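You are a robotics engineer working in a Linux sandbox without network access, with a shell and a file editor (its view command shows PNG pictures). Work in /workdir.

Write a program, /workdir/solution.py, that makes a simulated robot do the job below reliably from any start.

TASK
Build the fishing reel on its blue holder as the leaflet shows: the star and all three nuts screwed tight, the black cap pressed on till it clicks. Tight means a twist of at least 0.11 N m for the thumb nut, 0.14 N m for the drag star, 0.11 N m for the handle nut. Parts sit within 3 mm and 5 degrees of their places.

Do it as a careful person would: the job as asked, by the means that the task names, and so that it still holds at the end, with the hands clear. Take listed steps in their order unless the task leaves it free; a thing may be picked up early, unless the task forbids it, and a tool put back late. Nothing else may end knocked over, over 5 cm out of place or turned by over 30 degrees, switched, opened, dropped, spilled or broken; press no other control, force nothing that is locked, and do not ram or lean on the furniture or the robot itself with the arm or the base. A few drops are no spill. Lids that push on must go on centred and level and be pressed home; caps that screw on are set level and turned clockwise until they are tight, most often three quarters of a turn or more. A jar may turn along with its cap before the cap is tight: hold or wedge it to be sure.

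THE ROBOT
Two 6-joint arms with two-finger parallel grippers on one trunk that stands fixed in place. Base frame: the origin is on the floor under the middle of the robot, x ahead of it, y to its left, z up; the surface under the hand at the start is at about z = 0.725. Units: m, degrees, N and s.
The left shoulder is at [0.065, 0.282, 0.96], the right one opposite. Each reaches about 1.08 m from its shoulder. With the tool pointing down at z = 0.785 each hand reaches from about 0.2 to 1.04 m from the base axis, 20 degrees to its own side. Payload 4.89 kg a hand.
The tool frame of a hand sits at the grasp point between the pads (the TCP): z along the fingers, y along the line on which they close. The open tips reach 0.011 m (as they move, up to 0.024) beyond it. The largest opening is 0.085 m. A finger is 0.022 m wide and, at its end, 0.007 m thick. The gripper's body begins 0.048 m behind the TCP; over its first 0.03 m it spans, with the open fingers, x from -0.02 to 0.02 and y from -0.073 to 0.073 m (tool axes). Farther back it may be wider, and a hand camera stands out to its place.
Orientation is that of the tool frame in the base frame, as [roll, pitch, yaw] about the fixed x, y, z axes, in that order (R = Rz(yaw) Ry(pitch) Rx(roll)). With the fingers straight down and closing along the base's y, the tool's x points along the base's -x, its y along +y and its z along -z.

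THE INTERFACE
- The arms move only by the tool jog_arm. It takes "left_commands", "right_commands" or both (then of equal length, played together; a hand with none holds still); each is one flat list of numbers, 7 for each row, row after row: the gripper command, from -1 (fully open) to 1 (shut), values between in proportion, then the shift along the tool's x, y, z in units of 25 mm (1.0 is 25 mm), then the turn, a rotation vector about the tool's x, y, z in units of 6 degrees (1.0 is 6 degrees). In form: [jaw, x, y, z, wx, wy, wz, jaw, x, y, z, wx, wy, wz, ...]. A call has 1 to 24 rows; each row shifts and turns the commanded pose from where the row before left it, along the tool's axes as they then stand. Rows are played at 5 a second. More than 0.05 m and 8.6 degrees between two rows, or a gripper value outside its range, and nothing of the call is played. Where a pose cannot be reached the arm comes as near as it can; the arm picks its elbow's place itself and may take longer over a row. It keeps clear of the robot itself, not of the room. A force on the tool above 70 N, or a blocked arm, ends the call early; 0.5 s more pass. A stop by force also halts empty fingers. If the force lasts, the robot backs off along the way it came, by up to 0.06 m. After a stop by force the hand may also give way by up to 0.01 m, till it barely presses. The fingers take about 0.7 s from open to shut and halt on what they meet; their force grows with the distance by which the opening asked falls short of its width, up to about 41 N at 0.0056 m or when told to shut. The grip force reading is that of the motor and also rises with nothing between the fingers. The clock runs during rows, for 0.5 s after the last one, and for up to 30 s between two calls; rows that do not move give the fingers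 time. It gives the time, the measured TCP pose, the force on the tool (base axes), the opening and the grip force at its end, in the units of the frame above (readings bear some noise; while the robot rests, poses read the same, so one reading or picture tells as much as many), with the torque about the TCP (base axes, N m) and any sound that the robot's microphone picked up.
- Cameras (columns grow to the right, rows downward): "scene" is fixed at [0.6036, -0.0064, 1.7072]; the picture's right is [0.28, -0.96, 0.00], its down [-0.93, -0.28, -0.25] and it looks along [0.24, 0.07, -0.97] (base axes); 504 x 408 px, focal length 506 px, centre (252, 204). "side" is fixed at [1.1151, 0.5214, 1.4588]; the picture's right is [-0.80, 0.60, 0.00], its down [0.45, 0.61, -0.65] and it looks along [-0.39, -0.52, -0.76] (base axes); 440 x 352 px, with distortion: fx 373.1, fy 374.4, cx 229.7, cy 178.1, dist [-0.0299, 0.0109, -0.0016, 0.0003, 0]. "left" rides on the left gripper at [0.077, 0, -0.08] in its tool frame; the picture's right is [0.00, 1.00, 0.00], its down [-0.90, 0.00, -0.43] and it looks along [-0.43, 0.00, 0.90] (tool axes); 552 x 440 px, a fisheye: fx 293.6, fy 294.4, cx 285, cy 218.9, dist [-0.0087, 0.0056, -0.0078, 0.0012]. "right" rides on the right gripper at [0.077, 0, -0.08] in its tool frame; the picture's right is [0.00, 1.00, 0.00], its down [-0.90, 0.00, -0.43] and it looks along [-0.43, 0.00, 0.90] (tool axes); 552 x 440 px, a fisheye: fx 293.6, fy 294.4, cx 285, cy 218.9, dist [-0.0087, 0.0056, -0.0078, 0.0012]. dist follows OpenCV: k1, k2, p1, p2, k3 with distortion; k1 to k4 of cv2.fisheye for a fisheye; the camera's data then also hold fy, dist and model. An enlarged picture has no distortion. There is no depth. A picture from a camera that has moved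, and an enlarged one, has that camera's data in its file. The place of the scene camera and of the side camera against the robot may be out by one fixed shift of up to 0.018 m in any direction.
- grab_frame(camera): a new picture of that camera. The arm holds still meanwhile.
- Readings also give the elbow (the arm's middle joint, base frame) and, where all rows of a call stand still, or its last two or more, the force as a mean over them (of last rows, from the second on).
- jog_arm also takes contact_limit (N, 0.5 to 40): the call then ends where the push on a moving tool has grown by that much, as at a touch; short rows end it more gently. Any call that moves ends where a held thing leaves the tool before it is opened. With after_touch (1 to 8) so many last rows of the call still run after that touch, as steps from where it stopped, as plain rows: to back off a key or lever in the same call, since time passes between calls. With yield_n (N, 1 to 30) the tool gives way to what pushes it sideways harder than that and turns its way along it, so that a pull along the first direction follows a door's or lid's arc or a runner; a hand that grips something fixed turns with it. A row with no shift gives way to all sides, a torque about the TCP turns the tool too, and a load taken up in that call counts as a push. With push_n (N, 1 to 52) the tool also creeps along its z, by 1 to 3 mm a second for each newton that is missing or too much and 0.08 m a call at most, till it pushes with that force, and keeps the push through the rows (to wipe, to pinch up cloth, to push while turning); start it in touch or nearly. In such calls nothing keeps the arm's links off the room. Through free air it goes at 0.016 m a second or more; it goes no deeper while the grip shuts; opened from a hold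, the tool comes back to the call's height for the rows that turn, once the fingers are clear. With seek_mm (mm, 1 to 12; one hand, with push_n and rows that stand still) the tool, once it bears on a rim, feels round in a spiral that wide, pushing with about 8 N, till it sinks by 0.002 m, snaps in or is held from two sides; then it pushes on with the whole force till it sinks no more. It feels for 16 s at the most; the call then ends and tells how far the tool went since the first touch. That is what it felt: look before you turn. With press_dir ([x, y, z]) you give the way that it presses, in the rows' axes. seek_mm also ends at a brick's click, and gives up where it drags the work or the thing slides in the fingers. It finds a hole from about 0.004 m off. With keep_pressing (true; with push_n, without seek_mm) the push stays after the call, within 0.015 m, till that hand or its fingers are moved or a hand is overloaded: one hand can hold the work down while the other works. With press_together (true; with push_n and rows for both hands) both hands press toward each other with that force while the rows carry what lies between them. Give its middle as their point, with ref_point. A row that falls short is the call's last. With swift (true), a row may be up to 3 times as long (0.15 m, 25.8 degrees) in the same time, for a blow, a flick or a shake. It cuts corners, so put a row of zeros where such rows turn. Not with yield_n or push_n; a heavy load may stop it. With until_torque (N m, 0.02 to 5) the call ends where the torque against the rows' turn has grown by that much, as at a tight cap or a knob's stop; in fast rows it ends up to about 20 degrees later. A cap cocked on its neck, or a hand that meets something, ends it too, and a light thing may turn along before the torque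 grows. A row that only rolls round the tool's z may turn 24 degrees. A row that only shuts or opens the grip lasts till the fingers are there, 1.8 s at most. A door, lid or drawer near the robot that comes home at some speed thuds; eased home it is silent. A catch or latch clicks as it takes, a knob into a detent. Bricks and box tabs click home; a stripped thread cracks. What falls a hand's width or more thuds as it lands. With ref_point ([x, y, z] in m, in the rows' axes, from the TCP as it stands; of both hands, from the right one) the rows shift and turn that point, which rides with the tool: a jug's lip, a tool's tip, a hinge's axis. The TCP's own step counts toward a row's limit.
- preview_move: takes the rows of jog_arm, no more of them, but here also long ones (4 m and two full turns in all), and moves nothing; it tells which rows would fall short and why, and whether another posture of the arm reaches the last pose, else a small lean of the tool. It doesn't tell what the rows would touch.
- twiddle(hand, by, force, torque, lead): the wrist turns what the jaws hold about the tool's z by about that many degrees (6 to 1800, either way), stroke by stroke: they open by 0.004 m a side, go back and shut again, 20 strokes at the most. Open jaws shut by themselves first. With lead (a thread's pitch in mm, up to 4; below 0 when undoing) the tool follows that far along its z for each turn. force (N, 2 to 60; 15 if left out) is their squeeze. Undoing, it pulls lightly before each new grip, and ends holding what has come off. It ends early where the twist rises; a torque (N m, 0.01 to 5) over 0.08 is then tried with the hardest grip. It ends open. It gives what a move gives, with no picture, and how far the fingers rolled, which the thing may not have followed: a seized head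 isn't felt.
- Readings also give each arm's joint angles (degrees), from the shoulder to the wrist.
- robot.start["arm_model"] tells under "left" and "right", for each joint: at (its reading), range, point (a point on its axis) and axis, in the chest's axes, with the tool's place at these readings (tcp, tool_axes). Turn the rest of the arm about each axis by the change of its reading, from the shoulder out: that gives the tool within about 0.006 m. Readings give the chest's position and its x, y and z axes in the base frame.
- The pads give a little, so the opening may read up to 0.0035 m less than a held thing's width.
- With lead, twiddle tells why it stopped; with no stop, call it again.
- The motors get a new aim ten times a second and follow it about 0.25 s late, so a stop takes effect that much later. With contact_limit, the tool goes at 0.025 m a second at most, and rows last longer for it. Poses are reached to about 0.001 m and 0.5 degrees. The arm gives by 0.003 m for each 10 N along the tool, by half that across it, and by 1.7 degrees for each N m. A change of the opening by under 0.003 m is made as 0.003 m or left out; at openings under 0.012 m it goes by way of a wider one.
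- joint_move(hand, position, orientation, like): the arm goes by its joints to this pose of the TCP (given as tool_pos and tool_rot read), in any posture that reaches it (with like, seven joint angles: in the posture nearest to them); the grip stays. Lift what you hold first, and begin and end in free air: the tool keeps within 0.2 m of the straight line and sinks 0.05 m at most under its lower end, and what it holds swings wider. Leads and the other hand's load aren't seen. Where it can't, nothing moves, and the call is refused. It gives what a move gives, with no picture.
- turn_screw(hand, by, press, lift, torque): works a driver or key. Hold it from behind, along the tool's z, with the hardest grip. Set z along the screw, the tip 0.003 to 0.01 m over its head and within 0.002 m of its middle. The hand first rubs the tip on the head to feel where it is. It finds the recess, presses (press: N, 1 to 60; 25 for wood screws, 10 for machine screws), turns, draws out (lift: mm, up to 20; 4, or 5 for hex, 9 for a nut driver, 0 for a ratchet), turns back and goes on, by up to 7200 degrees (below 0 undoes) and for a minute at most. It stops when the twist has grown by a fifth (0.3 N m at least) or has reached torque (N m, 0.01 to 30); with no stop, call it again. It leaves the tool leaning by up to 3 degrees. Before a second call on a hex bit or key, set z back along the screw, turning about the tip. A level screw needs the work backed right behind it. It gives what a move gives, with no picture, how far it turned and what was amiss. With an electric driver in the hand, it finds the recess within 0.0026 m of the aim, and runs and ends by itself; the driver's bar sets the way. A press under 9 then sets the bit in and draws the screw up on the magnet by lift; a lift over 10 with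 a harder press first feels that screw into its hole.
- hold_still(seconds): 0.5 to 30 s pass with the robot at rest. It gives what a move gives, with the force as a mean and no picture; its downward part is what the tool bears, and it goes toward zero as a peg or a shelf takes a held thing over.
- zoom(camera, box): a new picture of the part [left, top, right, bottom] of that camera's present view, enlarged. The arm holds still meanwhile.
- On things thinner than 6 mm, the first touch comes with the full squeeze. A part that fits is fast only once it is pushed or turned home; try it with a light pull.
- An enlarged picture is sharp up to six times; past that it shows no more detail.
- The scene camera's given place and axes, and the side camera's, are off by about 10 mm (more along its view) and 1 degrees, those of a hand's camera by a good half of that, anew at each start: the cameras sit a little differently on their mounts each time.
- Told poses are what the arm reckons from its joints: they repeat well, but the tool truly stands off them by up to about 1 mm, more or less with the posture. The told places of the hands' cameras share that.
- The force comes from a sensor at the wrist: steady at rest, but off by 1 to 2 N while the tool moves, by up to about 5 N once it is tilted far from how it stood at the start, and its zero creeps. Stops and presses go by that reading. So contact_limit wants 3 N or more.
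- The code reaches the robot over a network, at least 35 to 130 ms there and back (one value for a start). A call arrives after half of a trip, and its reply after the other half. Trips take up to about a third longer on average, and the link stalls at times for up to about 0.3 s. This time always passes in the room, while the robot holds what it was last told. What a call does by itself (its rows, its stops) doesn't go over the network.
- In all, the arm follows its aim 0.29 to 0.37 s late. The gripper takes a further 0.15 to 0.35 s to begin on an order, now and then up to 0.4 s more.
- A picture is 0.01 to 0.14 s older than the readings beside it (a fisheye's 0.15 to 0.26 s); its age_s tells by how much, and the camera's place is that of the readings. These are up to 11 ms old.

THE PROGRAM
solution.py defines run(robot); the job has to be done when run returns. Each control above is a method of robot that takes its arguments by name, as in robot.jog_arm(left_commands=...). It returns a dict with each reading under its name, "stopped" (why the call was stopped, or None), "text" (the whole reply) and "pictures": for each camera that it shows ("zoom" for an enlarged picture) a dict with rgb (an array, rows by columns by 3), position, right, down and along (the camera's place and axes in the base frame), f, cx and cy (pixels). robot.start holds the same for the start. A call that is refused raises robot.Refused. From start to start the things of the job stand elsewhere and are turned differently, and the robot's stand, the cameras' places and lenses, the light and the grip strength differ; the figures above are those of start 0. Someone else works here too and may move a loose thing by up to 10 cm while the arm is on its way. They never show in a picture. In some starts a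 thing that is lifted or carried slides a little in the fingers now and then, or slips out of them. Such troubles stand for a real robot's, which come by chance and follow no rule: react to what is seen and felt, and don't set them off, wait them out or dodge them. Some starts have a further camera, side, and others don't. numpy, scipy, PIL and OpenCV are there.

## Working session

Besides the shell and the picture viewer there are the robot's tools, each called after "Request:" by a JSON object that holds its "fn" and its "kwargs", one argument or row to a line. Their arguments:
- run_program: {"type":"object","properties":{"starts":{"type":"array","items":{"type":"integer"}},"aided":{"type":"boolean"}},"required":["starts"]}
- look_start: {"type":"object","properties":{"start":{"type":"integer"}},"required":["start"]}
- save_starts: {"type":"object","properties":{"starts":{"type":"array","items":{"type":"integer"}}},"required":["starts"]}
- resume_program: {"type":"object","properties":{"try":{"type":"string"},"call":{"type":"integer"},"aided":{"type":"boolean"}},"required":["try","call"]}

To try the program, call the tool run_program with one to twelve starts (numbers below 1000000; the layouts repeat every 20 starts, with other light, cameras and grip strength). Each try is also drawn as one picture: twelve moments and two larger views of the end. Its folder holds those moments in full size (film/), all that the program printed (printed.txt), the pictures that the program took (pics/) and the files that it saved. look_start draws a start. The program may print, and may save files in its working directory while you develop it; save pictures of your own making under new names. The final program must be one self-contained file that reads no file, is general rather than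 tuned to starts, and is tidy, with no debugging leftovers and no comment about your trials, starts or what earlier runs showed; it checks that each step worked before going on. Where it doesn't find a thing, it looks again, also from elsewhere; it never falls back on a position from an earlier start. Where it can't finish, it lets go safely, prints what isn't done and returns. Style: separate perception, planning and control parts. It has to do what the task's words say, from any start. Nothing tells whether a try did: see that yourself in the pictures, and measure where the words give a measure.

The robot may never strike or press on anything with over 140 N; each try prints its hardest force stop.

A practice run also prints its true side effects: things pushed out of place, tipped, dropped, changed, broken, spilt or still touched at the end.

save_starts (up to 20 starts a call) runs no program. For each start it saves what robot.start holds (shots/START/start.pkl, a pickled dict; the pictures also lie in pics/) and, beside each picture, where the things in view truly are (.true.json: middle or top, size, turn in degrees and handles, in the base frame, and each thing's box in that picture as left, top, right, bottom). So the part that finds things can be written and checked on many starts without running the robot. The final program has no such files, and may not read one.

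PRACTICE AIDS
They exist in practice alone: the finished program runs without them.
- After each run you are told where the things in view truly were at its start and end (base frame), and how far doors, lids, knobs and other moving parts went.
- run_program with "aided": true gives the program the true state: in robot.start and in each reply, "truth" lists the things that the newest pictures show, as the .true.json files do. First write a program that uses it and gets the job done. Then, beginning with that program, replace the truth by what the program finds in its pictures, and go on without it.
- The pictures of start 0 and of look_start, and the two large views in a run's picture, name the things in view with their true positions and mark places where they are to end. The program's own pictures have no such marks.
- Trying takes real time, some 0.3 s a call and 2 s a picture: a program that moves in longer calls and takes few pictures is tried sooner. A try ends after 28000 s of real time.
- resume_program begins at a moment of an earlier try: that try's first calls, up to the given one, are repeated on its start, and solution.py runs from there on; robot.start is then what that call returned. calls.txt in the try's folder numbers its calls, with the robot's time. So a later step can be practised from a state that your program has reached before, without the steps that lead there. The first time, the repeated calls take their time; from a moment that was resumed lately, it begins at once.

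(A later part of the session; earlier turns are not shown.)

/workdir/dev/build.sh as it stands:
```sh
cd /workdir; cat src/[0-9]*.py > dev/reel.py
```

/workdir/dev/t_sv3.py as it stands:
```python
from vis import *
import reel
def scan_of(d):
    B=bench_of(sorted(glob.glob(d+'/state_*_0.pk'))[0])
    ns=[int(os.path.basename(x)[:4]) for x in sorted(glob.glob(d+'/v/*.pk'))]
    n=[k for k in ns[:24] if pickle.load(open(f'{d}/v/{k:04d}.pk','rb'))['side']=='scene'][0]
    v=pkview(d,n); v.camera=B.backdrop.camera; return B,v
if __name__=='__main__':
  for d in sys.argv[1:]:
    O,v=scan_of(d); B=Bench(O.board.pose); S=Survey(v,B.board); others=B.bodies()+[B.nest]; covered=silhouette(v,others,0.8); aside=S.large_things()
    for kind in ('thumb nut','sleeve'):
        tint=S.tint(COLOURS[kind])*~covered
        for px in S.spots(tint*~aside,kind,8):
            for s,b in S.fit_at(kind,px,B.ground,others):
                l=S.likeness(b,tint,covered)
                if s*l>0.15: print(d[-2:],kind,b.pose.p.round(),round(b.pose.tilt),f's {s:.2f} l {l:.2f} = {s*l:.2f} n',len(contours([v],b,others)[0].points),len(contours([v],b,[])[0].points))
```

```bash
cd /workdir/dev; cat t_sv2.py | head -50; cat t_right.py | head -40; ls ../runs | tail -30
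```

```text
from t_sv3 import *
import multiprocessing as mp; cv2.setNumThreads(1)
def one(d):
    O,w=scan_of(d)
    B=Bench(O.board.pose); t=time.process_time(); B.survey(w)
    return d[-2:],B.missing(),[(p.kind,p.body.pose.p.round().tolist(),round(p.body.pose.tilt)) for p in B.loose if not any(q.kind==p.kind and np.linalg.norm(q.body.pose.p-p.body.pose.p)<3 for q in O.loose)],len(B.pegs),len(O.pegs),round(time.process_time()-t),[p.kind for p in B.loose if not B.bears(p)]
with mp.Pool(2) as P: print(*P.map(one,sys.argv[1:],1),sep='\n')
# plans the righting of fallen parts, with perfect perception
from t_plan import *
import multiprocessing as mp, traceback
cv2.setNumThreads(1)
def one(i):
    rs=np.random.RandomState(i); kind=KINDS[i%len(KINDS)]; s=rs.randint(20); B=bench(s); n=[st.kind for st in LEAFLET].index(kind)
    for st in LEAFLET[:n]:
        ps=[p for p in B.loose if p.kind==st.kind]; p=ps[0] if ps else Part(st.kind,Body(SHAPES[st.kind],Pose()))
        if ps: B.loose.remove(p)
        p.body=p.body.at(B.seat(st)); B.fitted.append(p)
    ps=[p for p in B.loose if p.kind==kind]
    if not ps: return None
    p=ps[0]; st=LEAFLET[n]; here=B.relief(p); W=ways_to_lie(kind)
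    for _ in range(1000):
        w=W[rs.randint(len(W))] if 'washer' not in kind else W[0]
        if kind=='cover' and rs.rand()<0.5: w=W[-1]
        if w.tilt<1 and 'washer' not in kind: continue
        b=Body(SHAPES[kind],B.board.pose@placed(rs.uniform(-140,100),rs.uniform(-200,200),0,rs.uniform(0,360))@w)
        if here.gap(b.pose(b.shape.skin))>-0.5 and here.under(b.middle)==737: break
    p.body=b; out=f'{i} L{s} {kind} at {(b.middle-B.board.pose.p)[:2].round()} t{b.pose.tilt:.0f} foot {np.degrees(np.arctan2(-b.pose.R[1,2],-b.pose.R[0,2])):.0f}:'; t=time.process_time(); ok=False
    for k in range(5):
        if plan_fitting(B,p,st): ok=True; break
        c=plan_relay(B,p,st)
        if not c: break
        a,z=p.body.pose@c.grasp,c.goal@c.grasp; L=lambda T:round((180-T.tilt)*np.sign(T.R[2,0]))
        out+=f' [{c.side[0]} w{c.width:.0f} {L(a)}>{L(z)} t{c.goal.tilt:.0f} c{c.cost:.1f}]'
        g=c.goal
        if way_up(kind,g.R)==0: g=placed(*p.body.at(g).middle[:2],737,g.yaw); g=g.shifted(-(g.R@p.body.shape.middle)*(1,1,0))
        p.body=p.body.at(g)
    return ok,out+f' cpu {time.process_time()-t:.0f}',k
if __name__=='__main__':
    KINDS=sys.argv[1].split(',')
    with mp.Pool(2) as P: R=[r for r in P.map(one,range(int(sys.argv[2])),1) if r]
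    for ok,o,k in R:
        if not ok or len(sys.argv)>3: print('ok ' if ok else 'FAIL',o)
    print(len(R),sum(r[0] for r in R),np.bincount([r[2] for r in R if r[0]]))
022_start83
022_start86
022_start88
022_start90
022_start92
022_start93
022_start94
022_start95
022_start96
023_start101
023_start103
023_start106
023_start108
023_start110
023_start112
023_start113
023_start114
023_start115
023_start116
024_start6
025_start106
025_start120
025_start122
025_start124
025_start127
025_start129
025_start133
025_start134
025_start136
025_start137
```

```bash
cd /workdir; sed -n 810,860p dev/reel.py; cat dev/harness.py; cat dev/exp7.py; cat dev/mkdev.py
```

```text
    return cv2.warpPerspective(image, cv2.getPerspectiveTransform(pixels, cells[:, ::-1].copy()), size[::-1])


def find_holder(view, around, span):
    """The holder's rough place: a red disc in a blue square."""
    rgb, valid = (top_view(view, image, placed(*(around[:2] - span), BOARD_Z + 18), (int(span),) * 2, 2.0)
                  for image in (view.rgb, view.valid))
    valid = valid > 0
    r, g, b = np.moveaxis(np.log(np.float32(rgb) + 8), -1, 0)
    radius = 2.0 * np.hypot(*np.mgrid[-32:33, -32:33])
    red, blue = (np.maximum(0, cv2.filter2D(valid * (tint - np.median(tint[valid])), -1, area / area.sum()))
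                 for tint, area in ((r - g, radius < 38), (b - (r + g) / 2, (radius > 42) & (radius < 56))))
    score = red * blue
    return placed(*(around[:2] - span + 2.0 * np.array(np.unravel_index(score.argmax(), score.shape))), BOARD_Z)


def fit_holder(view, rough):
    """The holder's pose as one view has it, starting from a rough place."""
    body = Body(HOLDER, rough)
    body = search([view], body, [], (18, 18, 24), 3.0)[1]
    body = search([view], body, [], (3, 3, 5), 0.7)[1]
    for slack in (2.0, 0.9):
        support, body = refine([view], body, [], (10, 10, 10, 1.5, 1.5, 3.0), slack=slack)
    return support, body.pose


def fit_camera(view, board):
    """The true pose of a camera that looks down on the whole board."""
    rough = Body(Shape(BOARD.blocks + NEST.blocks + HOLDER.blocks[:3]), find_holder(view, board.pose.p, 120.0))
    fits = [search([view], rough.at(rough.pose @ placed(yaw=yaw)), [], (15, 15, 42), 3.0)
            for yaw in np.arange(-2, 2.1, 0.5)]
    body = max(fits, key=lambda fit: fit[0])[1]
    for slack in (4.0, 2.0, 0.9):
        support, body = refine([view], body, [], (20, 20, 20, 1.0, 1.0, 2.0), slack=slack)
    return support, board.pose @ body.pose.inverse() @ view.camera


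def silhouette(view, bodies, margin=0.0):
    """The pixels that some bodies cover."""
    mask = np.zeros(view.valid.shape, np.uint8)
    for body in bodies:
        for b in body.shape.blocks:
            corners = body.pose(np.r_[at_height(b.outline, b.low), at_height(b.outline, b.high)])
            outline = cv2.convexHull(np.int32(np.clip(view.project(corners), -9999, 9999)))
            cv2.fillConvexPoly(mask, outline, 1)
            if margin:
                cv2.polylines(mask, [outline], True, 1, min(200, 1 + int(2 * margin * view.scale(body.middle))))
    return mask > 0


class Survey:
# logging proxy and hooks for practice runs
import sys,time,pickle,os,traceback; sys.path.insert(0,'/workdir/dev')
import reel, numpy as np, cv2
from reel import *
import vis
np.set_printoptions(suppress=True,precision=2,linewidth=200)
LOG=open('log.txt','w'); T0=time.time(); STATE=dict(t=0,n=0)
import builtins; P_=builtins.print
def log(*a): P_(*a,file=LOG,flush=True)
class Proxy:
    def __init__(s,robot): s.r=robot; s.start=robot.start; s.Refused=robot.Refused; s.truth=None
    def __getattr__(s,name):
        def call(**k):
            if time.time()-T0>STATE.get('limit',9000): raise RuntimeError('time limit')
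            t=time.time(); r=getattr(s.r,name)(**k); STATE['n']+=1; STATE['t']=r.get('time',STATE['t'])
            if r.get('truth'): STATE['truth']=s.truth=r['truth']
            if name=='zoom' and k['camera']!='scene' and not r.get('truth'): STATE['truth']=None
            if name in('zoom','grab_frame'): log(f"{STATE['n']:4d} {name} {k.get('camera')}"); return r
            side=k.get('hand') or ('left' if 'left_commands' in k else 'right'); rows=k.get(side+'_commands',[])
            opt={a:(np.round(b,3).tolist() if not isinstance(b,str) else b) for a,b in k.items() if not a.endswith('commands') and a not in('ref_point','press_dir')}
            extra=[l[:150] for l in r['text'].split('\n') if l and not l.startswith(('left','right','time','chest'))]
            g=lambda n:np.array(r[f'{side}_{n}'])
            log(f"{STATE['n']:4d} t{r['time']:.0f} +{time.time()-t:.0f}s {side[0]} {name[:3]}{len(rows)//7} p{(g('tool_pos')*1e3).round(1).tolist()} r{g('tool_rot').tolist()} F{g('wrist_force').tolist()} T{g('wrist_torque').tolist()} w{g('width')*1e3:.1f} g{g('finger_force'):.0f}".replace(', ',' '),opt or '',*extra)
            return r
        return call
_look=reel.Hand.look
def look(s,*a,**k):
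    v=_look(s,*a,**k); v.n=STATE['n']; v.side=s.side; v.tool=v.camera@s.mount.inverse(); v.width=s.opening; save(v); return v
reel.Hand.look=look
def save(v):
    os.makedirs('v',exist_ok=True)
    pickle.dump(dict(png=cv2.imencode('.png',v.rgb)[1],f=v.f,centre=v.centre,camera=(v.camera.R,v.camera.p),tool=(v.tool.R,v.tool.p) if hasattr(v,'tool') else None,width=getattr(v,'width',None),side=getattr(v,'side','scene'),truth=STATE.get('truth')),open(f'v/{v.n:04d}.pk','wb'))
KIND={id(s):k for k,s in SHAPES.items()}; KIND[id(HOLDER)]='holder'
def against(kind,b):
    T=[(T,t) for k,T,t in vis.truth(STATE.get('truth')) if k==kind]
    if not T: return ''
    T,t=min(T,key=lambda a:np.linalg.norm(a[0].p-b.pose.p)); return f" ERR {b.pose.p-T.p} {wrap(b.pose.yaw-T.yaw,PERIODS.get(kind,360)):.1f}"
_track=reel.track
def track(views,body,others,*a,**k):
    t=time.process_time(); s,b=_track(views,body,others,*a,**k); kind=KIND.get(id(body.shape),'?')
    log(f'     track {kind} views{[v.n for v in views]} s={s:.2f} at {b.pose.p} yaw {b.pose.yaw:.1f} tilt {b.pose.tilt:.1f} moved {b.pose.p-body.pose.p} {angle_between(b.pose,body.pose):.1f} cpu {time.process_time()-t:.1f}'+against(kind,b))
    os.makedirs('o',exist_ok=True)
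    for v in views[-2:]: cv2.imwrite(f'o/{v.n:04d}_{kind.replace(" ","_")}.jpg',vis.draw(v,[b],others,text=''))
    with open('fits.pk','ab') as f: pickle.dump((kind,[v.n for v in views],s,b.pose.R,b.pose.p,[(KIND.get(id(o.shape)),o.pose.R,o.pose.p) for o in others]),f)
    return s,b
reel.track=track
def say(*a,**k):
    P_(f"[{STATE['n']} t{STATE['t']:.0f} {time.time()-T0:.0f}s]",*a,flush=True); log('##',*a)
reel.print=say
def guarded(f,robot):
    try: f(Proxy(robot))
    except Exception as e: P_("CRASH",repr(e),traceback.format_exc()[-400:] if "time limit" not in str(e) else ""); traceback.print_exc(file=LOG)
    LOG.flush(); P_(' '*2500)

def wrapm(cls,name,fmt,loud=False):
    f=getattr(cls,name)
    def g(*a,**k):
        r=f(*a,**k)
        try: (say if loud else log)('##' if not loud else '',name,fmt(r,*a,**k))
        except Exception as e: log('## fmt error',name,repr(e))
        return r
    setattr(cls,name,g)
_scan=Overhead.scan
def scan(s,*a):
    v=_scan(s,*a); v.n=STATE['n']; save(v); return v
Overhead.scan=scan
def dump(J,tag):
    B=J.bench; P=lambda p:(p.kind,p.body.pose.R,p.body.pose.p)
    pickle.dump(dict(board=(B.board.pose.R,B.board.pose.p),holder=P(B.holder),loose=[P(p) for p in B.loose],fitted=[P(p) for p in B.fitted],pegs=[b.pose.p for b in B.pegs],ground=cv2.imencode('.png',np.uint16(B.ground.heights*10))[1],
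        backdrop=B.backdrop and dict(png=cv2.imencode('.jpg',B.backdrop.rgb,[1,95])[1],f=B.backdrop.f,centre=B.backdrop.centre,camera=(B.backdrop.camera.R,B.backdrop.camera.p),valid=cv2.imencode('.png',B.backdrop.valid)[1]) if tag.endswith(('_0','end','first')) else None,sought=J.sought.kind,
        mounts={k:(h.mount.R,h.mount.p) for k,h in J.hands.items()},cam=(J.overhead.camera.R,J.overhead.camera.p),lens={k:dict(h.lens,rgb=h.lens['rgb'][...,:0]) for k,h in J.hands.items()}),open(f'state_{tag}.pk','wb'))
def restore(robot,f):
    d=pickle.load(open(f,'rb')); st=pickle.load(open('/workdir/shots/6/start.pkl','rb')); robot.start=dict(robot.start,pictures=dict(st['pictures'],**d['lens']))
    robot.start.update({k:v for k,v in robot.hold_still(seconds=0.5).items() if k!='pictures'})
    J=Job(robot); B=J.bench=Bench(Pose(*d['board'])); mk=lambda k,R,p:Part(k,Body(SHAPES.get(k,HOLDER),Pose(R,p)))
    B.holder=J.sought=mk(*d['holder']); B.loose=[mk(*a) for a in d['loose']]; B.fitted=[mk(*a) for a in d['fitted']]; B.pegs=[Body(PEG,placed(*p)) for p in d['pegs']]; B.ground=Relief(np.float32(cv2.imdecode(d['ground'],-1))/10)
    for k,h in J.hands.items(): h.mount=Pose(*d['mounts'][k]); h.asked=h.ajar=h.opening
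    b=d.get('backdrop')
    if not b:
        import glob; b=pickle.load(open(sorted(glob.glob(os.path.dirname(f)+'/state_*_0.pk'))[0],'rb')).get('backdrop')
    if b: B.backdrop=View(cv2.imdecode(b['png'],1),b['f'],b['centre'],Pose(*b['camera']),valid=cv2.imdecode(b['valid'],-1))
    J.overhead.camera=Pose(*d['cam']); return J
_do=Job.do
def do(J,number,step):
    log('## DO',number,step.kind,'call',STATE['n'],f'real {time.time()-T0:.0f}'); dump(J,f"{STATE['n']:04d}_{number}"); return _do(J,number,step)
Job.do=do
wrapm(Job,'take',lambda r,J,h,p,c:f"{p.kind} {h.side} lean {180-c.grasp.tilt:.0f} cost {c.cost:.1f} grasp err {J.load.grasp.p-c.grasp.p} {angle_between(J.load.grasp,c.grasp):.1f}")
wrapm(Job,'descend',lambda r,J,st,g:f"{st.kind} {r} at {J.load.part.body.pose.p-g.p} hand {(J.load.hand.pose.p-(g@J.load.grasp).p)}")
wrapm(Hand,'feel_round',lambda r,h,*a:f"{r}",True)
wrapm(Hand,'spin',lambda r,h,c,sp,pace,lim:f"{r} span {sp:.0f} limit {lim:.2f} lean {180-h.aim.tilt:.0f}");wrapm(Hand,"tighten",lambda r,h,c,p,z,e:f"{r:.3f} zero {z:.3f} after {h.twist(c):.3f}")
wrapm(Bench,'survey',lambda r,B,v:f"{[(p.kind,*np.round(p.body.pose.p).tolist(),round(p.body.pose.tilt)) for p in B.loose]} missing {B.missing()}")
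_cg=Job.check_grasp
def cg(J,*a):
    g=J.load.grasp; _cg(J,*a); d=g.inverse()@J.load.grasp; n=J.load.grasp.inverse().p-g.inverse().p
    if np.linalg.norm(n)>1.5 or angle_between(g,J.load.grasp)>2.5: say('SLID',J.load.part.kind,n,Rotation.from_matrix(d.R).as_rotvec(degrees=True))
Job.check_grasp=cg

_fa=reel.fit_anyhow
def fa(views,kind,foot,others,span):
    t=time.process_time(); s,b=_fa(views,kind,foot,others,span)
    say(f'anyhow {kind} views{[v.n for v in views]} s={s:.2f} foot {foot.round()} at {b.middle.round()} tilt {b.pose.tilt:.0f} cpu {time.process_time()-t:.0f}')
    os.makedirs('o',exist_ok=True)
    for v in views[-2:]: cv2.imwrite(f'o/{v.n:04d}_any_{kind.replace(" ","_")}.jpg',vis.draw(v,[b],others,text=''))
    with open('anyhow.pk','ab') as f: pickle.dump((kind,[v.n for v in views],foot,span,s,b.pose.R,b.pose.p,[(KIND.get(id(o.shape)),o.pose.R,o.pose.p) for o in others]),f)
    return s,b
reel.fit_anyhow=fa
KIND[id(NEST)]='nest'; KIND[id(BOARD)]='board'
_sd=Job.set_down
def sd(J,goal):
    L=J.load; say(f'set_down {L.part.kind} {L.hand.side} lean {180-(L.origin@L.grasp).tilt:.0f}>{180-(goal@L.grasp).tilt:.0f} tilt {L.origin.tilt:.0f}>{goal.tilt:.0f} at {goal.p.round()}'); return _sd(J,goal)
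Job.set_down=sd
_se=Job.search
def se(J,step,near):
    dump(J,f"{STATE['n']:04d}_search"); n=len(J.bench.loose); _se(J,step,near); say('searched; missing',J.bench.missing())
Job.search=se
wrapm(Bench,'forget_strays',lambda r,B,s:f"missing {B.missing()}",True)
import fcntl,ctypes,gc
def locked(f):
    def g(*a,**k):
        with open('/tmp/survey.lock','w') as L:
            fcntl.flock(L,fcntl.LOCK_EX); r=f(*a,**k); gc.collect(); ctypes.CDLL('libc.so.6').malloc_trim(0); return r
    return g
Bench.survey=locked(Bench.survey)
from harness import *
import resource
def main(robot):
    STATE['limit']=11000; J=Job(robot); J.build(); dump(J,'end'); say('END fitted',len(J.bench.fitted),'rss',resource.getrusage(0).ru_maxrss//1024)
def run(robot): guarded(main,robot)
# solution.py = reel.py + inlined logging harness + an experiment file
import sys,re,os
os.system('sh /workdir/dev/build.sh'); D='/workdir/dev/'
v=open(D+'vis.py').read(); pick=lambda a,b:v[v.index(a):v.index(b)]
h=open(D+'harness.py').read().replace("; sys.path.insert(0,'/workdir/dev')",'').replace('import reel, numpy as np, cv2','').replace('from reel import *\nimport vis\n','').replace('vis.truth(','truth(').replace('vis.draw(','draw(')
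g='''
class _G:
    def __getattr__(s,k): return globals()[k]
    def __setattr__(s,k,v): globals()[k]=v
reel=_G()
'''
e=open(D+sys.argv[1]).read().replace('from harness import *','')
open('/workdir/solution.py','w').write(open(D+'reel.py').read()+g+pick('NAME=','def load')+pick('def truth','def sheet')+h+e)
```

```bash
cd /workdir/dev; cat t_sv3.py | head -20; (time timeout 500 python3 t_sv2.py ../runs/025_start120 ../runs/025_start127 ../runs/025_start134 ../runs/025_start136) 2>&1 | tail -12
```

```text
from vis import *
import reel
def scan_of(d):
    B=bench_of(sorted(glob.glob(d+'/state_*_0.pk'))[0])
    ns=[int(os.path.basename(x)[:4]) for x in sorted(glob.glob(d+'/v/*.pk'))]
    n=[k for k in ns[:24] if pickle.load(open(f'{d}/v/{k:04d}.pk','rb'))['side']=='scene'][0]
    v=pkview(d,n); v.camera=B.backdrop.camera; return B,v
if __name__=='__main__':
  for d in sys.argv[1:]:
    O,v=scan_of(d); B=Bench(O.board.pose); S=Survey(v,B.board); others=B.bodies()+[B.nest]; covered=silhouette(v,others,0.8); aside=S.large_things()
    for kind in ('thumb nut','sleeve'):
        tint=S.tint(COLOURS[kind])*~covered
        for px in S.spots(tint*~aside,kind,8):
            for s,b in S.fit_at(kind,px,B.ground,others):
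                l=S.likeness(b,tint,covered)
                if s*l>0.15: print(d[-2:],kind,b.pose.p.round(),round(b.pose.tilt),f's {s:.2f} l {l:.2f} = {s*l:.2f} n',len(contours([v],b,others)[0].points),len(contours([v],b,[])[0].points))
('20', [], [], 14, 14, 7, [])
('27', [], [], 15, 15, 8, [])
('34', [], [], 13, 13, 6, [])
('36', [], [], 15, 15, 8, [])

real	0m16.604s
user	0m30.617s
sys	0m0.485s
```

```bash
cd /workdir/dev; (time timeout 400 python3 t_right.py spool,plate,pinion,sleeve,cover,cap,crank,star 16 v) 2>&1 | tail -24
```

```text
ok  0 L12 spool at [ 40. 127.] t90 foot 35: [r w55 -48>42 t0 c1.5] cpu 2
FAIL 1 L5 plate at [ 35. 111.] t106 foot 29: cpu 1
ok  2 L8 pinion at [-131.   27.] t90 foot -113: [l w13 66>-24 t180 c2.1] cpu 4
ok  3 L10 sleeve at [-109.   72.] t90 foot 142: [l w16 -54>28 t172 c1.9] cpu 2
FAIL 4 L14 cover at [  86. -116.] t90 foot -55: cpu 0
ok  5 L3 cap at [  69. -118.] t180 foot -119: [r w24 66>-24 t90 c3.5] [r w24 60>-18 t12 c1.7] cpu 8
ok  6 L10 crank at [-57. 115.] t90 foot 105: [l w18 -6>-6 t90 c4.5] [l w18 66>-24 t0 c2.5] cpu 7
ok  7 L15 star at [-62. 196.] t90 foot -106: [l w50 66>-11 t13 c1.6] cpu 1
ok  8 L3 spool at [-135.  -92.] t180 foot -168: [r w55 -60>30 t90 c2.1] [r w55 -54>36 t0 c1.1] cpu 9
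FAIL 9 L1 plate at [ 63. 179.] t130 foot 163: cpu 1
ok  10 L9 pinion at [-143.   54.] t90 foot -0: [l w13 -54>28 t8 c2.1] cpu 4
ok  11 L16 sleeve at [ 81. 122.] t90 foot 123: [l w16 -48>34 t172 c2.2] cpu 3
ok  12 L11 cover at [  8. 179.] t180 foot -143: [l w80 -48>42 t90 c4.3] [l w80 -60>30 t0 c2.1] cpu 9
ok  13 L18 cap at [ 66. 157.] t180 foot -26: [l w24 66>-24 t90 c3.5] [l w24 66>-12 t12 c1.6] cpu 9
ok  14 L11 crank at [102.  11.] t90 foot -155: [r w18 -6>-6 t90 c4.3] [l w18 54>-36 t0 c2.6] cpu 7
ok  15 L8 star at [ -94. -175.] t90 foot -140: [r w50 -54>23 t167 c1.5] cpu 1
16 13 [0 7 6]

real	0m39.839s
user	1m14.281s
sys	0m0.367s
```

```bash
cd /workdir; free -m; cat /sys/fs/cgroup/memory.max 2>/dev/null; nproc; grep -h "END fitted" runs/025_*/printed.txt; df -h /workdir | tail -1; du -sh runs; cat dev/t_fake.py | head -70
```

```text
               total        used        free      shared  buff/cache   available
Mem:            3984         414        3370          13         495        3570
Swap:              0           0           0
2
[1108 t1637 5117s] END fitted 17 rss 334
[1142 t1777 5326s] END fitted 17 rss 310
[1112 t1614 4813s] END fitted 17 rss 327
[1076 t1545 4785s] END fitted 17 rss 308
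[1218 t1762 5765s] END fitted 17 rss 314
[1089 t1558 4969s] END fitted 17 rss 308
[1142 t1681 4910s] END fitted 17 rss 339
[1432 t2042 6783s] END fitted 17 rss 332
[1362 t2096 7115s] END fitted 17 rss 314
[1238 t1812 5463s] END fitted 17 rss 341
/dev/vda        252G   13G   69G  16% /
12G	runs
# kinematic dry run: no pictures, perfect perception
from t_plan import *
import reel, traceback
class Fake:
    class Refused(Exception): pass
    def __init__(s,sn):
        s.start=pickle.load(open(f'/workdir/shots/{sn}/start.pkl','rb')); s.n=0; s.t=0; s.turned=0; s.ct=0
        s.P={k:Pose(Rotation.from_euler('xyz',s.start[k+'_tool_rot'],degrees=True).as_matrix(),1e3*np.array(s.start[k+'_tool_pos'])) for k in SIDES}; s.w={k:85 for k in SIDES}; s.J=None; s.worst={}
    def jog_arm(s,**k):
        side='left' if 'left_commands' in k else 'right'; rows=np.reshape(k[side+'_commands'],(-1,7)); assert 1<=len(rows)<=24; s.n+=1; s.t+=0.2*len(rows)+0.6
        pt=np.array(k.get('ref_point',[0,0,0]))*1e3; stop=None; text=''; h=s.J.hands[side]; F=0
        fr=[f.name for f in traceback.extract_stack()]; rel=s.J.bench.relief(s.J.load.part if s.J.load else s.J.sought if 'take' in fr else s.J.bench.fitted[-1] if s.J.bench.fitted and ('screw' in fr or 'press' in fr) else None)
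        for r in rows:
            R=Rotation.from_rotvec(r[4:]*6,degrees=True).as_matrix(); d=pt+r[1:4]*25-R@pt
            pure=np.abs(r[1:6]).max()<1e-6
            if np.linalg.norm(d)>50 or np.linalg.norm(r[4:])*6>(24 if pure else 8.6): raise s.Refused(f'row {r}')
            s.P[side]=T=s.P[side]@Pose(R,d); res,roll=stretch(side,T)
            if res<1 or abs(roll)>172: print('  limit',fr[-6:-2],res,roll)
            g=rel.gap(T(hand_skin(round(s.w[side]),round(s.w[side]))))
            if g<-0.5 and 'open' not in fr and 'press' not in fr: key=(len(s.J.bench.fitted),*fr[-6:-3]); s.worst[key]=min(s.worst.get(key,0),round(g,1))
            if 'until_torque' in k:
                s.turned+=np.linalg.norm(r[4:])*6; s.ct+=.2
                if s.turned>2170: stop='asked'; s.turned=0; break
        s.w[side]=w=85*(1-r[0])/2; sq=0
        grip='shut_on' in fr or fr[-5:-3]==['screw','grip']
        if grip: s.hw=(TURNING_SITES[s.J.bench.fitted[-1].kind] if 'screw' in fr else SITES[s.J.sought.kind][0]).width
        if w<1 and 'press' not in fr and (grip or h.held or 'screw' in fr): s.w[side]=s.hw; sq=34
        if 'press' in fr and 'lower' in fr: stop='asked'; text='heard: snap'
        if 'screw' in fr and stop: p=s.J.bench.fitted[-1]; p.body=p.body.at(placed(*p.body.pose.p[:2],737+LEAFLET[len(s.J.bench.fitted)-1].seat,p.body.pose.yaw))
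        o=dict(stopped=stop,text=text); T=s.P[side]
        o.update({f'{side}_tool_pos':T.p/1e3,f'{side}_tool_rot':Rotation.from_matrix(T.R).as_euler('xyz',degrees=True),f'{side}_wrist_force':[0,0,0],f'{side}_wrist_torque':[0,0,0],f'{side}_width':s.w[side]/1e3,f'{side}_finger_force':sq}); return o
reel.Hand.look=lambda s,*a:s.rest(); reel.track=lambda v,b,*a:(0.9,b); reel.refine=lambda v,b,*a:(0.9,b)
reel.Hand.twist=lambda h,c:0.1*(h.asked<1 and 'tighten' in [f.name for f in traceback.extract_stack()])*np.random.uniform(1,2.4)
for sn in map(int,sys.argv[1:]):
    r=Fake(sn); J=r.J=Job(r); t=time.process_time()
    def prep(): J.park(); J.bench=bench(sn)
    J.prepare=prep; J.build(); print(sn,'calls',r.n,'sim',round(r.t),'contact',round(r.ct),'cpu',round(time.process_time()-t),'fitted',len(J.bench.fitted),r.worst)
```

```bash
cd /workdir; grep -H -E "Step [0-9]+|SLID|set_down|CRASH|Stopped" runs/01[89]_*/printed.txt runs/02[0-5]_*/printed.txt | cut -c6-190 | grep -v "set_down.*tilt 0>0" | head -120; ls runs/025_start137 | head -60; head -5 runs/025_start137/calls.txt
```

```text
018_start0/printed.txt:[920 t1372 3682s] SLID handle nut [ 8.83  0.2  -9.33] [ 0.34 -4.12  0.12]
018_start0/printed.txt:[934 t1388 3878s] SLID handle nut [-1.07 -1.21  0.62] [-5.02  3.38  0.33]
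018_start0/printed.txt:[965 t1425 4259s] Step 17, handle nut: the handle nut does not go down its shaft
018_start0/printed.txt:[967 t1429 4300s] Step 17, handle nut: the left arm did not get there: stopped in row 11 (left hand): the force on the tool passed its limit at 70 N (the readings
018_start0/printed.txt:[969 t1432 4337s] Step 17, handle nut: the left arm did not get there: stopped in row 9 (left hand): the force on the tool passed its limit at 106 N (the readings
018_start0/printed.txt:[971 t1435 4377s] Step 17, handle nut: the left arm did not get there: stopped in row 8 (left hand): the force on the tool passed its limit at 107 N (the readings
018_start0/printed.txt:[973 t1440 4429s] Step 17, handle nut: the left arm did not get there: stopped in row 8 (left hand): the force on the tool passed its limit at 98 N (the readings 
018_start0/printed.txt:[975 t1443 4468s] Step 17, handle nut: the left arm did not get there: stopped in row 8 (left hand): the force on the tool passed its limit at 112 N (the readings
018_start0/printed.txt:[977 t1447 4506s] Step 17, handle nut: the left arm did not get there: stopped in row 8 (left hand): the force on the tool passed its limit at 104 N (the readings
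018_start0/printed.txt:[977 t1447 4506s] Stopped: the left arm did not get there: stopped in row 8 (left hand): the force on the tool passed its limit at 104 N (the readings are from af
018_start0/printed.txt:    self.set_down(self.load.origin)
018_start0/printed.txt:  File "/workdir/dev/reel.py", line 1647, in set_down
018_start10/printed.txt:[77 t125 160s] SLID thumb nut [-8.44  1.56 -2.19] [-0.78 -0.51 -0.02]
018_start10/printed.txt:[299 t458 659s] SLID carbon washer [-1.82 -0.03  2.42] [-0.04  0.06  0.02]
018_start10/printed.txt:[373 t564 833s] Step 8, carbon washer: the carbon washer does not sit in its place
018_start10/printed.txt:[944 t1460 3765s] SLID handle nut [-3.71 -0.14  2.94] [-1.06  3.51 -0.12]
018_start10/printed.txt:[950 t1466 3788s] SLID handle nut [ 9.84  0.06 -8.77] [ 0.97 -4.36 -0.18]
018_start10/printed.txt:[967 t1487 4015s] SLID handle nut [ 2.04 -1.25  3.95] [-5.05 -5.41 -0.01]
018_start10/printed.txt:[973 t1493 4083s] SLID handle nut [ 2.48 -1.06 -1.49] [-3.25 -4.04 -0.22]
018_start10/printed.txt:[980 t1504 4173s] Step 17, handle nut: nothing is between the fingers
018_start10/printed.txt:[1010 t1549 4243s] Step 17, handle nut: the holder is not where it was
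018_start10/printed.txt:[1020 t1567 4262s] Step 17, handle nut: the holder is not where it was
018_start10/printed.txt:[1029 t1585 4280s] Step 17, handle nut: the holder is not where it was
018_start10/printed.txt:[1039 t1604 4300s] Step 17, handle nut: the holder is not where it was
018_start10/printed.txt:[1048 t1622 4317s] Step 17, handle nut: the holder is not where it was
018_start10/printed.txt:[1058 t1640 4337s] Step 17, handle nut: the holder is not where it was
018_start10/printed.txt:[1058 t1640 4337s] Stopped: the holder is not where it was.  Not done: handle nut.
018_start14/printed.txt:[244 t351 519s] SLID gear [-0.21  0.03  0.53] [ 0.42 -7.29 -0.32]
018_start14/printed.txt:[348 t504 819s] SLID carbon washer [ 0.82 -0.01 -2.59] [ 0.04 -0.03 -0.02]
018_start14/printed.txt:[359 t517 847s] SLID carbon washer [ 1.68 -0.02 11.  ] [ 0.33 -1.98 -0.15]
018_start14/printed.txt:[471 t677 1190s] SLID cover [ 1.67 -0.38 -1.04] [-0.13 -2.91  0.77]
018_start14/printed.txt:[613 t903 2105s] SLID thumb nut [ 1.3   0.02 -1.99] [-0.02 -0.01  0.01]
018_start18/printed.txt:[113 t161 241s] Step 2, plate: nothing is between the fingers
018_start18/printed.txt:[523 t710 1240s] Step 12, thumb nut: nothing is between the fingers
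018_start18/printed.txt:[549 t748 1298s] Step 12, thumb nut: the thumb nut is not where it was
018_start18/printed.txt:[575 t783 1349s] Step 12, thumb nut: the thumb nut is not where it was
018_start18/printed.txt:[602 t818 1398s] Step 12, thumb nut: the thumb nut is not where it was
018_start18/printed.txt:[628 t853 1446s] Step 12, thumb nut: the thumb nut is not where it was
018_start18/printed.txt:[653 t888 1494s] Step 12, thumb nut: the thumb nut is not where it was
018_start18/printed.txt:[680 t924 1545s] Step 12, thumb nut: the thumb nut is not where it was
018_start18/printed.txt:[680 t924 1545s] Stopped: the thumb nut is not where it was.  Not done: thumb nut, thumb nut, cap, star, crank, handle nut.
018_start3/printed.txt:[74 t120 156s] Step 1, spool: nothing is between the fingers
018_start3/printed.txt:[88 t126 191s] Step 1, spool: the spool cannot be taken as it lies
018_start3/printed.txt:[99 t126 233s] Step 1, spool: the spool cannot be taken as it lies
018_start3/printed.txt:[110 t126 275s] Step 1, spool: the spool cannot be taken as it lies
018_start3/printed.txt:[121 t126 331s] Step 1, spool: the spool cannot be taken as it lies
018_start3/printed.txt:[132 t126 381s] Step 1, spool: the spool cannot be taken as it lies
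018_start3/printed.txt:[143 t126 429s] Step 1, spool: the spool cannot be taken as it lies
018_start3/printed.txt:[143 t126 429s] Stopped: the spool cannot be taken as it lies.  Not done: spool, plate, ratchet, pinion, gear, carbon washer, steel washer, carbon washer, steel w
018_start4/printed.txt:[460 t621 1012s] SLID cover [ 2.81  0.03 -0.83] [ 0.03 -4.67  0.04]
018_start4/printed.txt:[466 t628 1123s] SLID cover [-1.83 -0.27  0.42] [-0.47  3.   -0.31]
018_start4/printed.txt:[713 t998 2705s] SLID cap [-1.64  0.    1.61] [ 0.02  0.06 -0.  ]
018_start4/printed.txt:[727 t1010 2745s] Step 14, cap: the cap does not sit in its place
018_start4/printed.txt:[962 t1337 3796s] SLID handle nut [-1.4   0.06  0.03] [2.86 3.81 0.29]
018_start4/printed.txt:[967 t1342 3852s] SLID handle nut [ 11.85  -0.55 -10.55] [-3.27 -4.67 -0.01]
018_start4/printed.txt:[995 t1374 4158s] Step 17, handle nut: the handle nut does not go down its shaft
018_start4/printed.txt:[1020 t1412 4234s] Step 17, handle nut: the handle nut is not where it was
018_start4/printed.txt:[1101 t1500 4578s] Step 17, handle nut: the handle nut does not go down its shaft
018_start4/printed.txt:[1179 t1597 4936s] Step 17, handle nut: the handle nut does not go down its shaft
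018_start6/printed.txt:[369 t509 817s] SLID steel washer [-0.01 -0.03 -3.48] [-0.04  0.05  0.01]
018_start6/printed.txt:[416 t565 930s] SLID sleeve [-1.24  0.12  1.61] [-0.02  0.01 -0.  ]
018_start6/printed.txt:[898 t1266 3434s] SLID handle nut [-2.77 -0.03  2.3 ] [1.17 3.46 0.29]
018_start6/printed.txt:[904 t1271 3450s] SLID handle nut [ 9.17  0.77 -9.23] [ 1.06 -3.46 -0.02]
018_start6/printed.txt:[909 t1276 3500s] SLID handle nut [-2.11 -0.45  1.68] [-1.31  2.25 -0.06]
018_start6/printed.txt:[944 t1315 3773s] Step 17, handle nut: the handle nut does not go down its shaft
018_start6/printed.txt:[987 t1373 3882s] SLID handle nut [ 5.18  0.28 -5.24] [ 0.07 -0.09 -0.  ]
018_start6/printed.txt:[1022 t1412 4187s] Step 17, handle nut: the handle nut does not go down its shaft
018_start6/printed.txt:[1063 t1468 4289s] SLID handle nut [ 5.44  0.3  -5.87] [ 0.   -0.08 -0.  ]
018_start6/printed.txt:[1098 t1507 4613s] Step 17, handle nut: the handle nut does not go down its shaft
018_start6/printed.txt:[1147 t1572 4768s] SLID handle nut [ 5.77  0.26 -6.28] [-0.   -0.07 -0.  ]
018_start6/printed.txt:[1156 t1582 4879s] SLID handle nut [ 0.52 -0.65  0.43] [-2.79 -2.83  0.3 ]
018_start7/printed.txt:[179 t276 402s] Step 4, pinion: the pinion is not where it was
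018_start7/printed.txt:[299 t446 677s] SLID carbon washer [ 0.21 -0.   -0.3 ] [-0.21 -2.6   0.02]
018_start7/printed.txt:[372 t552 865s] SLID carbon washer [ 3.73  0.27 -1.51] [-1.04 10.35 -0.2 ]
018_start8/printed.txt:[482 t674 1166s] SLID cover [ 4.37  0.12 -0.4 ] [ 0.13 -7.19  0.33]
018_start8/printed.txt:[488 t681 1294s] SLID cover [-3.15 -0.17  0.05] [-0.35  4.98 -1.36]
018_start8/printed.txt:[936 t1329 3897s] SLID handle nut [-1.42 -0.37  0.49] [-1.44  3.89  0.25]
018_start9/printed.txt:[851 t1232 3307s] Step 16, crank: nothing is between the fingers
018_start9/printed.txt:[899 t1382 3551s] Step 16, crank: no crank is in sight
018_start9/printed.txt:[945 t1532 3790s] Step 16, crank: no crank is in sight
018_start9/printed.txt:[991 t1696 4065s] Step 16, crank: no crank is in sight
018_start9/printed.txt:[1037 t1861 4319s] Step 16, crank: no crank is in sight
018_start9/printed.txt:[1083 t2007 4556s] Step 16, crank: no crank is in sight
018_start9/printed.txt:[1129 t2149 4777s] Step 16, crank: no crank is in sight
018_start9/printed.txt:[1129 t2149 4777s] Stopped: no crank is in sight.  Not done: crank, handle nut.
020_start40/printed.txt:[1063 t1573 7394s] Step 12, thumb nut: the thumb nut is not tight on its seat
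020_start42/printed.txt:[447 t658 958s] SLID cover [ 3.74  0.3  -0.19] [ 0.41 -6.26 -1.06]
020_start42/printed.txt:[475 t696 1295s] SLID cover [-3.01  0.41 -0.45] [ 0.68  5.54 -1.13]
020_start42/printed.txt:[484 t711 1492s] SLID cover [ 0.45 -0.23 -0.14] [-0.5  -0.25 -3.66]
020_start44/printed.txt:[950 t1385 6440s] Step 12, thumb nut: the thumb nut is not tight on its seat
020_start45/printed.txt:[432 t642 852s] Step 10, sleeve: the sleeve is not where it was
020_start45/printed.txt:[540 t789 1130s] SLID cover [ 4.92  1.01 -0.49] [ 1.53 -8.15 -1.27]
020_start45/printed.txt:[557 t814 1404s] SLID cover [-0.58 -0.01  0.04] [-0.53  1.42 -3.58]
020_start45/printed.txt:[1161 t1682 7498s] Step 12, thumb nut: the thumb nut is not tight on its seat
020_start47/printed.txt:[199 t290 381s] SLID pinion [ 1.14  0.92 11.32] [-3.07  4.53  0.13]
020_start47/printed.txt:[1026 t1498 4928s] Step 15, star: the part has shifted in the fingers
020_start47/printed.txt:[1047 t1530 5041s] Step 15, star: the part has shifted in the fingers
020_start47/printed.txt:[1068 t1562 5146s] Step 15, star: the part has shifted in the fingers
020_start47/printed.txt:[1090 t1596 5257s] Step 15, star: the part has shifted in the fingers
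020_start47/printed.txt:[1112 t1629 5366s] Step 15, star: the part has shifted in the fingers
020_start47/printed.txt:[1133 t1661 5472s] Step 15, star: the part has shifted in the fingers
020_start47/printed.txt:[1155 t1694 5569s] Step 15, star: the part has shifted in the fingers
020_start47/printed.txt:[1176 t1726 5663s] Step 15, star: the part has shifted in the fingers
020_start47/printed.txt:[1197 t1758 5765s] Step 15, star: the part has shifted in the fingers
020_start47/printed.txt:[1197 t1758 5765s] Stopped: the part has shifted in the fingers.  Not done: star, crank, handle nut.
020_start49/printed.txt:[985 t1437 8166s] Step 12, thumb nut: the thumb nut is not tight on its seat
020_start51/printed.txt:[469 t702 928s] Step 11, cover: nothing is between the fingers
020_start51/printed.txt:[538 t824 1105s] SLID cover [ 3.84  0.19 -0.25] [ 0.24 -6.44 -0.  ]
020_start51/printed.txt:[544 t831 1194s] SLID cover [-2.3  -0.45 -0.06] [-0.72  3.72 -0.27]
020_start51/printed.txt:[1140 t1658 5877s] Step 15, star: the star cannot be taken as it lies
020_start51/printed.txt:[1210 t1784 6031s] Step 15, star: the star cannot be taken as it lies
020_start51/printed.txt:[1233 t1809 6063s] Step 15, star: the star cannot be taken as it lies
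020_start51/printed.txt:[1306 t1948 6226s] Step 15, star: the star cannot be taken as it lies
020_start51/printed.txt:[1346 t2013 6306s] Step 15, star: the star cannot be taken as it lies
020_start51/printed.txt:[1388 t2078 6384s] Step 15, star: the star cannot be taken as it lies
020_start51/printed.txt:[1430 t2142 6458s] Step 15, star: the star cannot be taken as it lies
020_start51/printed.txt:[1533 t2362 6714s] Step 15, star: no star is in sight
020_start51/printed.txt:[1572 t2421 6799s] Step 15, star: the star cannot be taken as it lies
020_start51/printed.txt:[1572 t2421 6799s] Stopped: the star cannot be taken as it lies.  Not done: star, crank, handle nut.
020_start54/printed.txt:[85 t127 171s] Step 1, spool: nothing is between the fingers
anyhow.pk
calls.txt
film
film.png
fits.pk
log.txt
o
pics
printed.txt
solution.py
state_0060_0.pk
state_0098_1.pk
state_0130_2.pk
state_0168_3.pk
state_0202_4.pk
state_0239_5.pk
state_0276_6.pk
state_0312_7.pk
state_0348_8.pk
state_0383_9.pk
state_0420_10.pk
state_0459_11.pk
state_0600_12.pk
state_0737_13.pk
state_0753_search.pk
state_0782_13.pk
state_0893_14.pk
state_1014_15.pk
state_1039_search.pk
state_1068_15.pk
state_1099_16.pk
state_end.pk
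v
1 2.7 s jog_arm
2 5.2 s jog_arm
3 5.3 s grab_frame
4 6.3 s jog_arm
5 10.9 s jog_arm
```

```bash
cd /workdir; grep -H -E "nothing is between|shifted in the fingers" runs/01[2-9]_*/printed.txt runs/02[0-5]_*/printed.txt | cut -c6-130 | grep -v "start47"; echo; grep -H -E "Step [0-9]+|set_down" runs/02[235]_*/printed.txt | cut -c6-170
```

```text
018_start10/printed.txt:[980 t1504 4173s] Step 17, handle nut: nothing is between the fingers
018_start18/printed.txt:[113 t161 241s] Step 2, plate: nothing is between the fingers
018_start18/printed.txt:[523 t710 1240s] Step 12, thumb nut: nothing is between the fingers
018_start3/printed.txt:[74 t120 156s] Step 1, spool: nothing is between the fingers
018_start9/printed.txt:[851 t1232 3307s] Step 16, crank: nothing is between the fingers
019_start22/printed.txt:[413 t393 539s] trouble nothing is between the fingers
019_start22/printed.txt:[583 t552 757s] trouble nothing is between the fingers
019_start24/printed.txt:[395 t429 596s] trouble the part has shifted in the fingers
019_start26/printed.txt:[105 t153 196s] trouble nothing is between the fingers
020_start51/printed.txt:[469 t702 928s] Step 11, cover: nothing is between the fingers
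020_start54/printed.txt:[85 t127 171s] Step 1, spool: nothing is between the fingers
020_start59/printed.txt:[187 t277 326s] Step 4, pinion: nothing is between the fingers
022_start83/printed.txt:[227 t333 580s] Step 5, gear: nothing is between the fingers
023_start101/printed.txt:[453 t633 1140s] Step 11, cover: nothing is between the fingers
023_start116/printed.txt:[73 t114 165s] Step 1, spool: the part has shifted in the fingers
025_start137/printed.txt:[1035 t1520 4430s] Step 16, crank: nothing is between the fingers

022_start81/printed.txt:[96 t138 227s] set_down thumb nut right lean 0>0 tilt 0>0 at [ 730. -110.  737.]
022_start81/printed.txt:[438 t608 1070s] Step 10, sleeve: no sleeve is in sight
022_start81/printed.txt:[481 t671 1172s] Step 10, sleeve: the sleeve cannot be taken as it lies
022_start81/printed.txt:[516 t730 1260s] Step 10, sleeve: the sleeve cannot be taken as it lies
022_start81/printed.txt:[552 t788 1348s] Step 10, sleeve: the sleeve cannot be taken as it lies
022_start81/printed.txt:[587 t843 1433s] Step 10, sleeve: the sleeve cannot be taken as it lies
022_start81/printed.txt:[710 t1074 1747s] Step 10, sleeve: the sleeve cannot be taken as it lies
022_start81/printed.txt:[786 t1206 1929s] Step 10, sleeve: the sleeve cannot be taken as it lies
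022_start81/printed.txt:[863 t1343 2121s] Step 10, sleeve: the sleeve cannot be taken as it lies
022_start81/printed.txt:[1000 t1600 2438s] Step 10, sleeve: no sleeve is in sight
022_start83/printed.txt:[227 t333 580s] Step 5, gear: nothing is between the fingers
022_start88/printed.txt:[437 t632 1189s] set_down cover right lean 8>24 tilt 16>0 at [ 740. -310.  737.]
022_start92/printed.txt:[77 t116 196s] set_down thumb nut right lean 3>3 tilt 0>0 at [ 730. -120.  737.]
022_start96/printed.txt:[461 t638 1270s] set_down cover right lean 12>12 tilt 0>0 at [ 840. -170.  737.]
023_start101/printed.txt:[453 t633 1140s] Step 11, cover: nothing is between the fingers
023_start108/printed.txt:[437 t623 1146s] set_down cover right lean 8>24 tilt 15>0 at [ 740. -310.  737.]
023_start110/printed.txt:[78 t114 154s] set_down thumb nut right lean 3>3 tilt 0>0 at [ 690. -210.  737.]
023_start112/printed.txt:[68 t112 152s] set_down thumb nut right lean 3>3 tilt 0>0 at [ 730. -120.  737.]
023_start113/printed.txt:[548 t786 1705s] Step 12, thumb nut: the thumb nut is not tight on its seat
023_start113/printed.txt:[586 t846 2006s] Step 12, thumb nut: the thumb nut is not tight on its seat
023_start113/printed.txt:[648 t964 2765s] Step 12, thumb nut: the thumb nut is not tight on its seat
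023_start114/printed.txt:[182 t251 390s] Step 4, pinion: the pinion is not where it was
023_start115/printed.txt:[201 t293 468s] Step 4, pinion: the pinion does not sit in its place
023_start116/printed.txt:[73 t114 165s] Step 1, spool: the part has shifted in the fingers
023_start116/printed.txt:[74 t114 167s] set_down spool left lean 18>18 tilt 0>0 at [930.  50. 735.]
023_start116/printed.txt:[479 t661 1128s] set_down cover right lean 12>12 tilt 0>0 at [ 840. -170.  737.]
025_start120/printed.txt:[435 t674 1064s] set_down cover right lean 12>12 tilt 0>0 at [880. -80. 737.]
025_start120/printed.txt:[592 t924 1918s] Step 12, thumb nut: the left arm did not get there: out of reach
025_start122/printed.txt:[64 t106 174s] Step 1, spool: the spool is not where it was
025_start127/printed.txt:[401 t590 984s] Step 10, sleeve: the sleeve is not where it was
025_start133/printed.txt:[162 t251 370s] Step 3, ratchet: the ratchet does not sit in its place
025_start133/printed.txt:[166 t258 389s] Step 3, ratchet: the ratchet cannot be taken as it lies
025_start133/printed.txt:[944 t1390 3873s] Step 16, crank: the crank is not where it was
025_start134/printed.txt:[1153 t1617 5245s] Step 16, crank: the crank is not where it was
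025_start136/printed.txt:[188 t286 393s] Step 4, pinion: the pinion is not where it was
025_start136/printed.txt:[491 t724 1110s] set_down cover right lean 12>12 tilt 0>0 at [ 840. -170.  737.]
025_start137/printed.txt:[749 t1093 2942s] Step 14, cap: the cap is not where it was
025_start137/printed.txt:[796 t1148 3015s] set_down cap right lean 12>12 tilt 90>90 at [ 773. -241.  749.]
025_start137/printed.txt:[826 t1199 3117s] set_down cap right lean 30>48 tilt 90>12 at [ 779. -240.  739.]
025_start137/printed.txt:[1035 t1520 4430s] Step 16, crank: nothing is between the fingers
```

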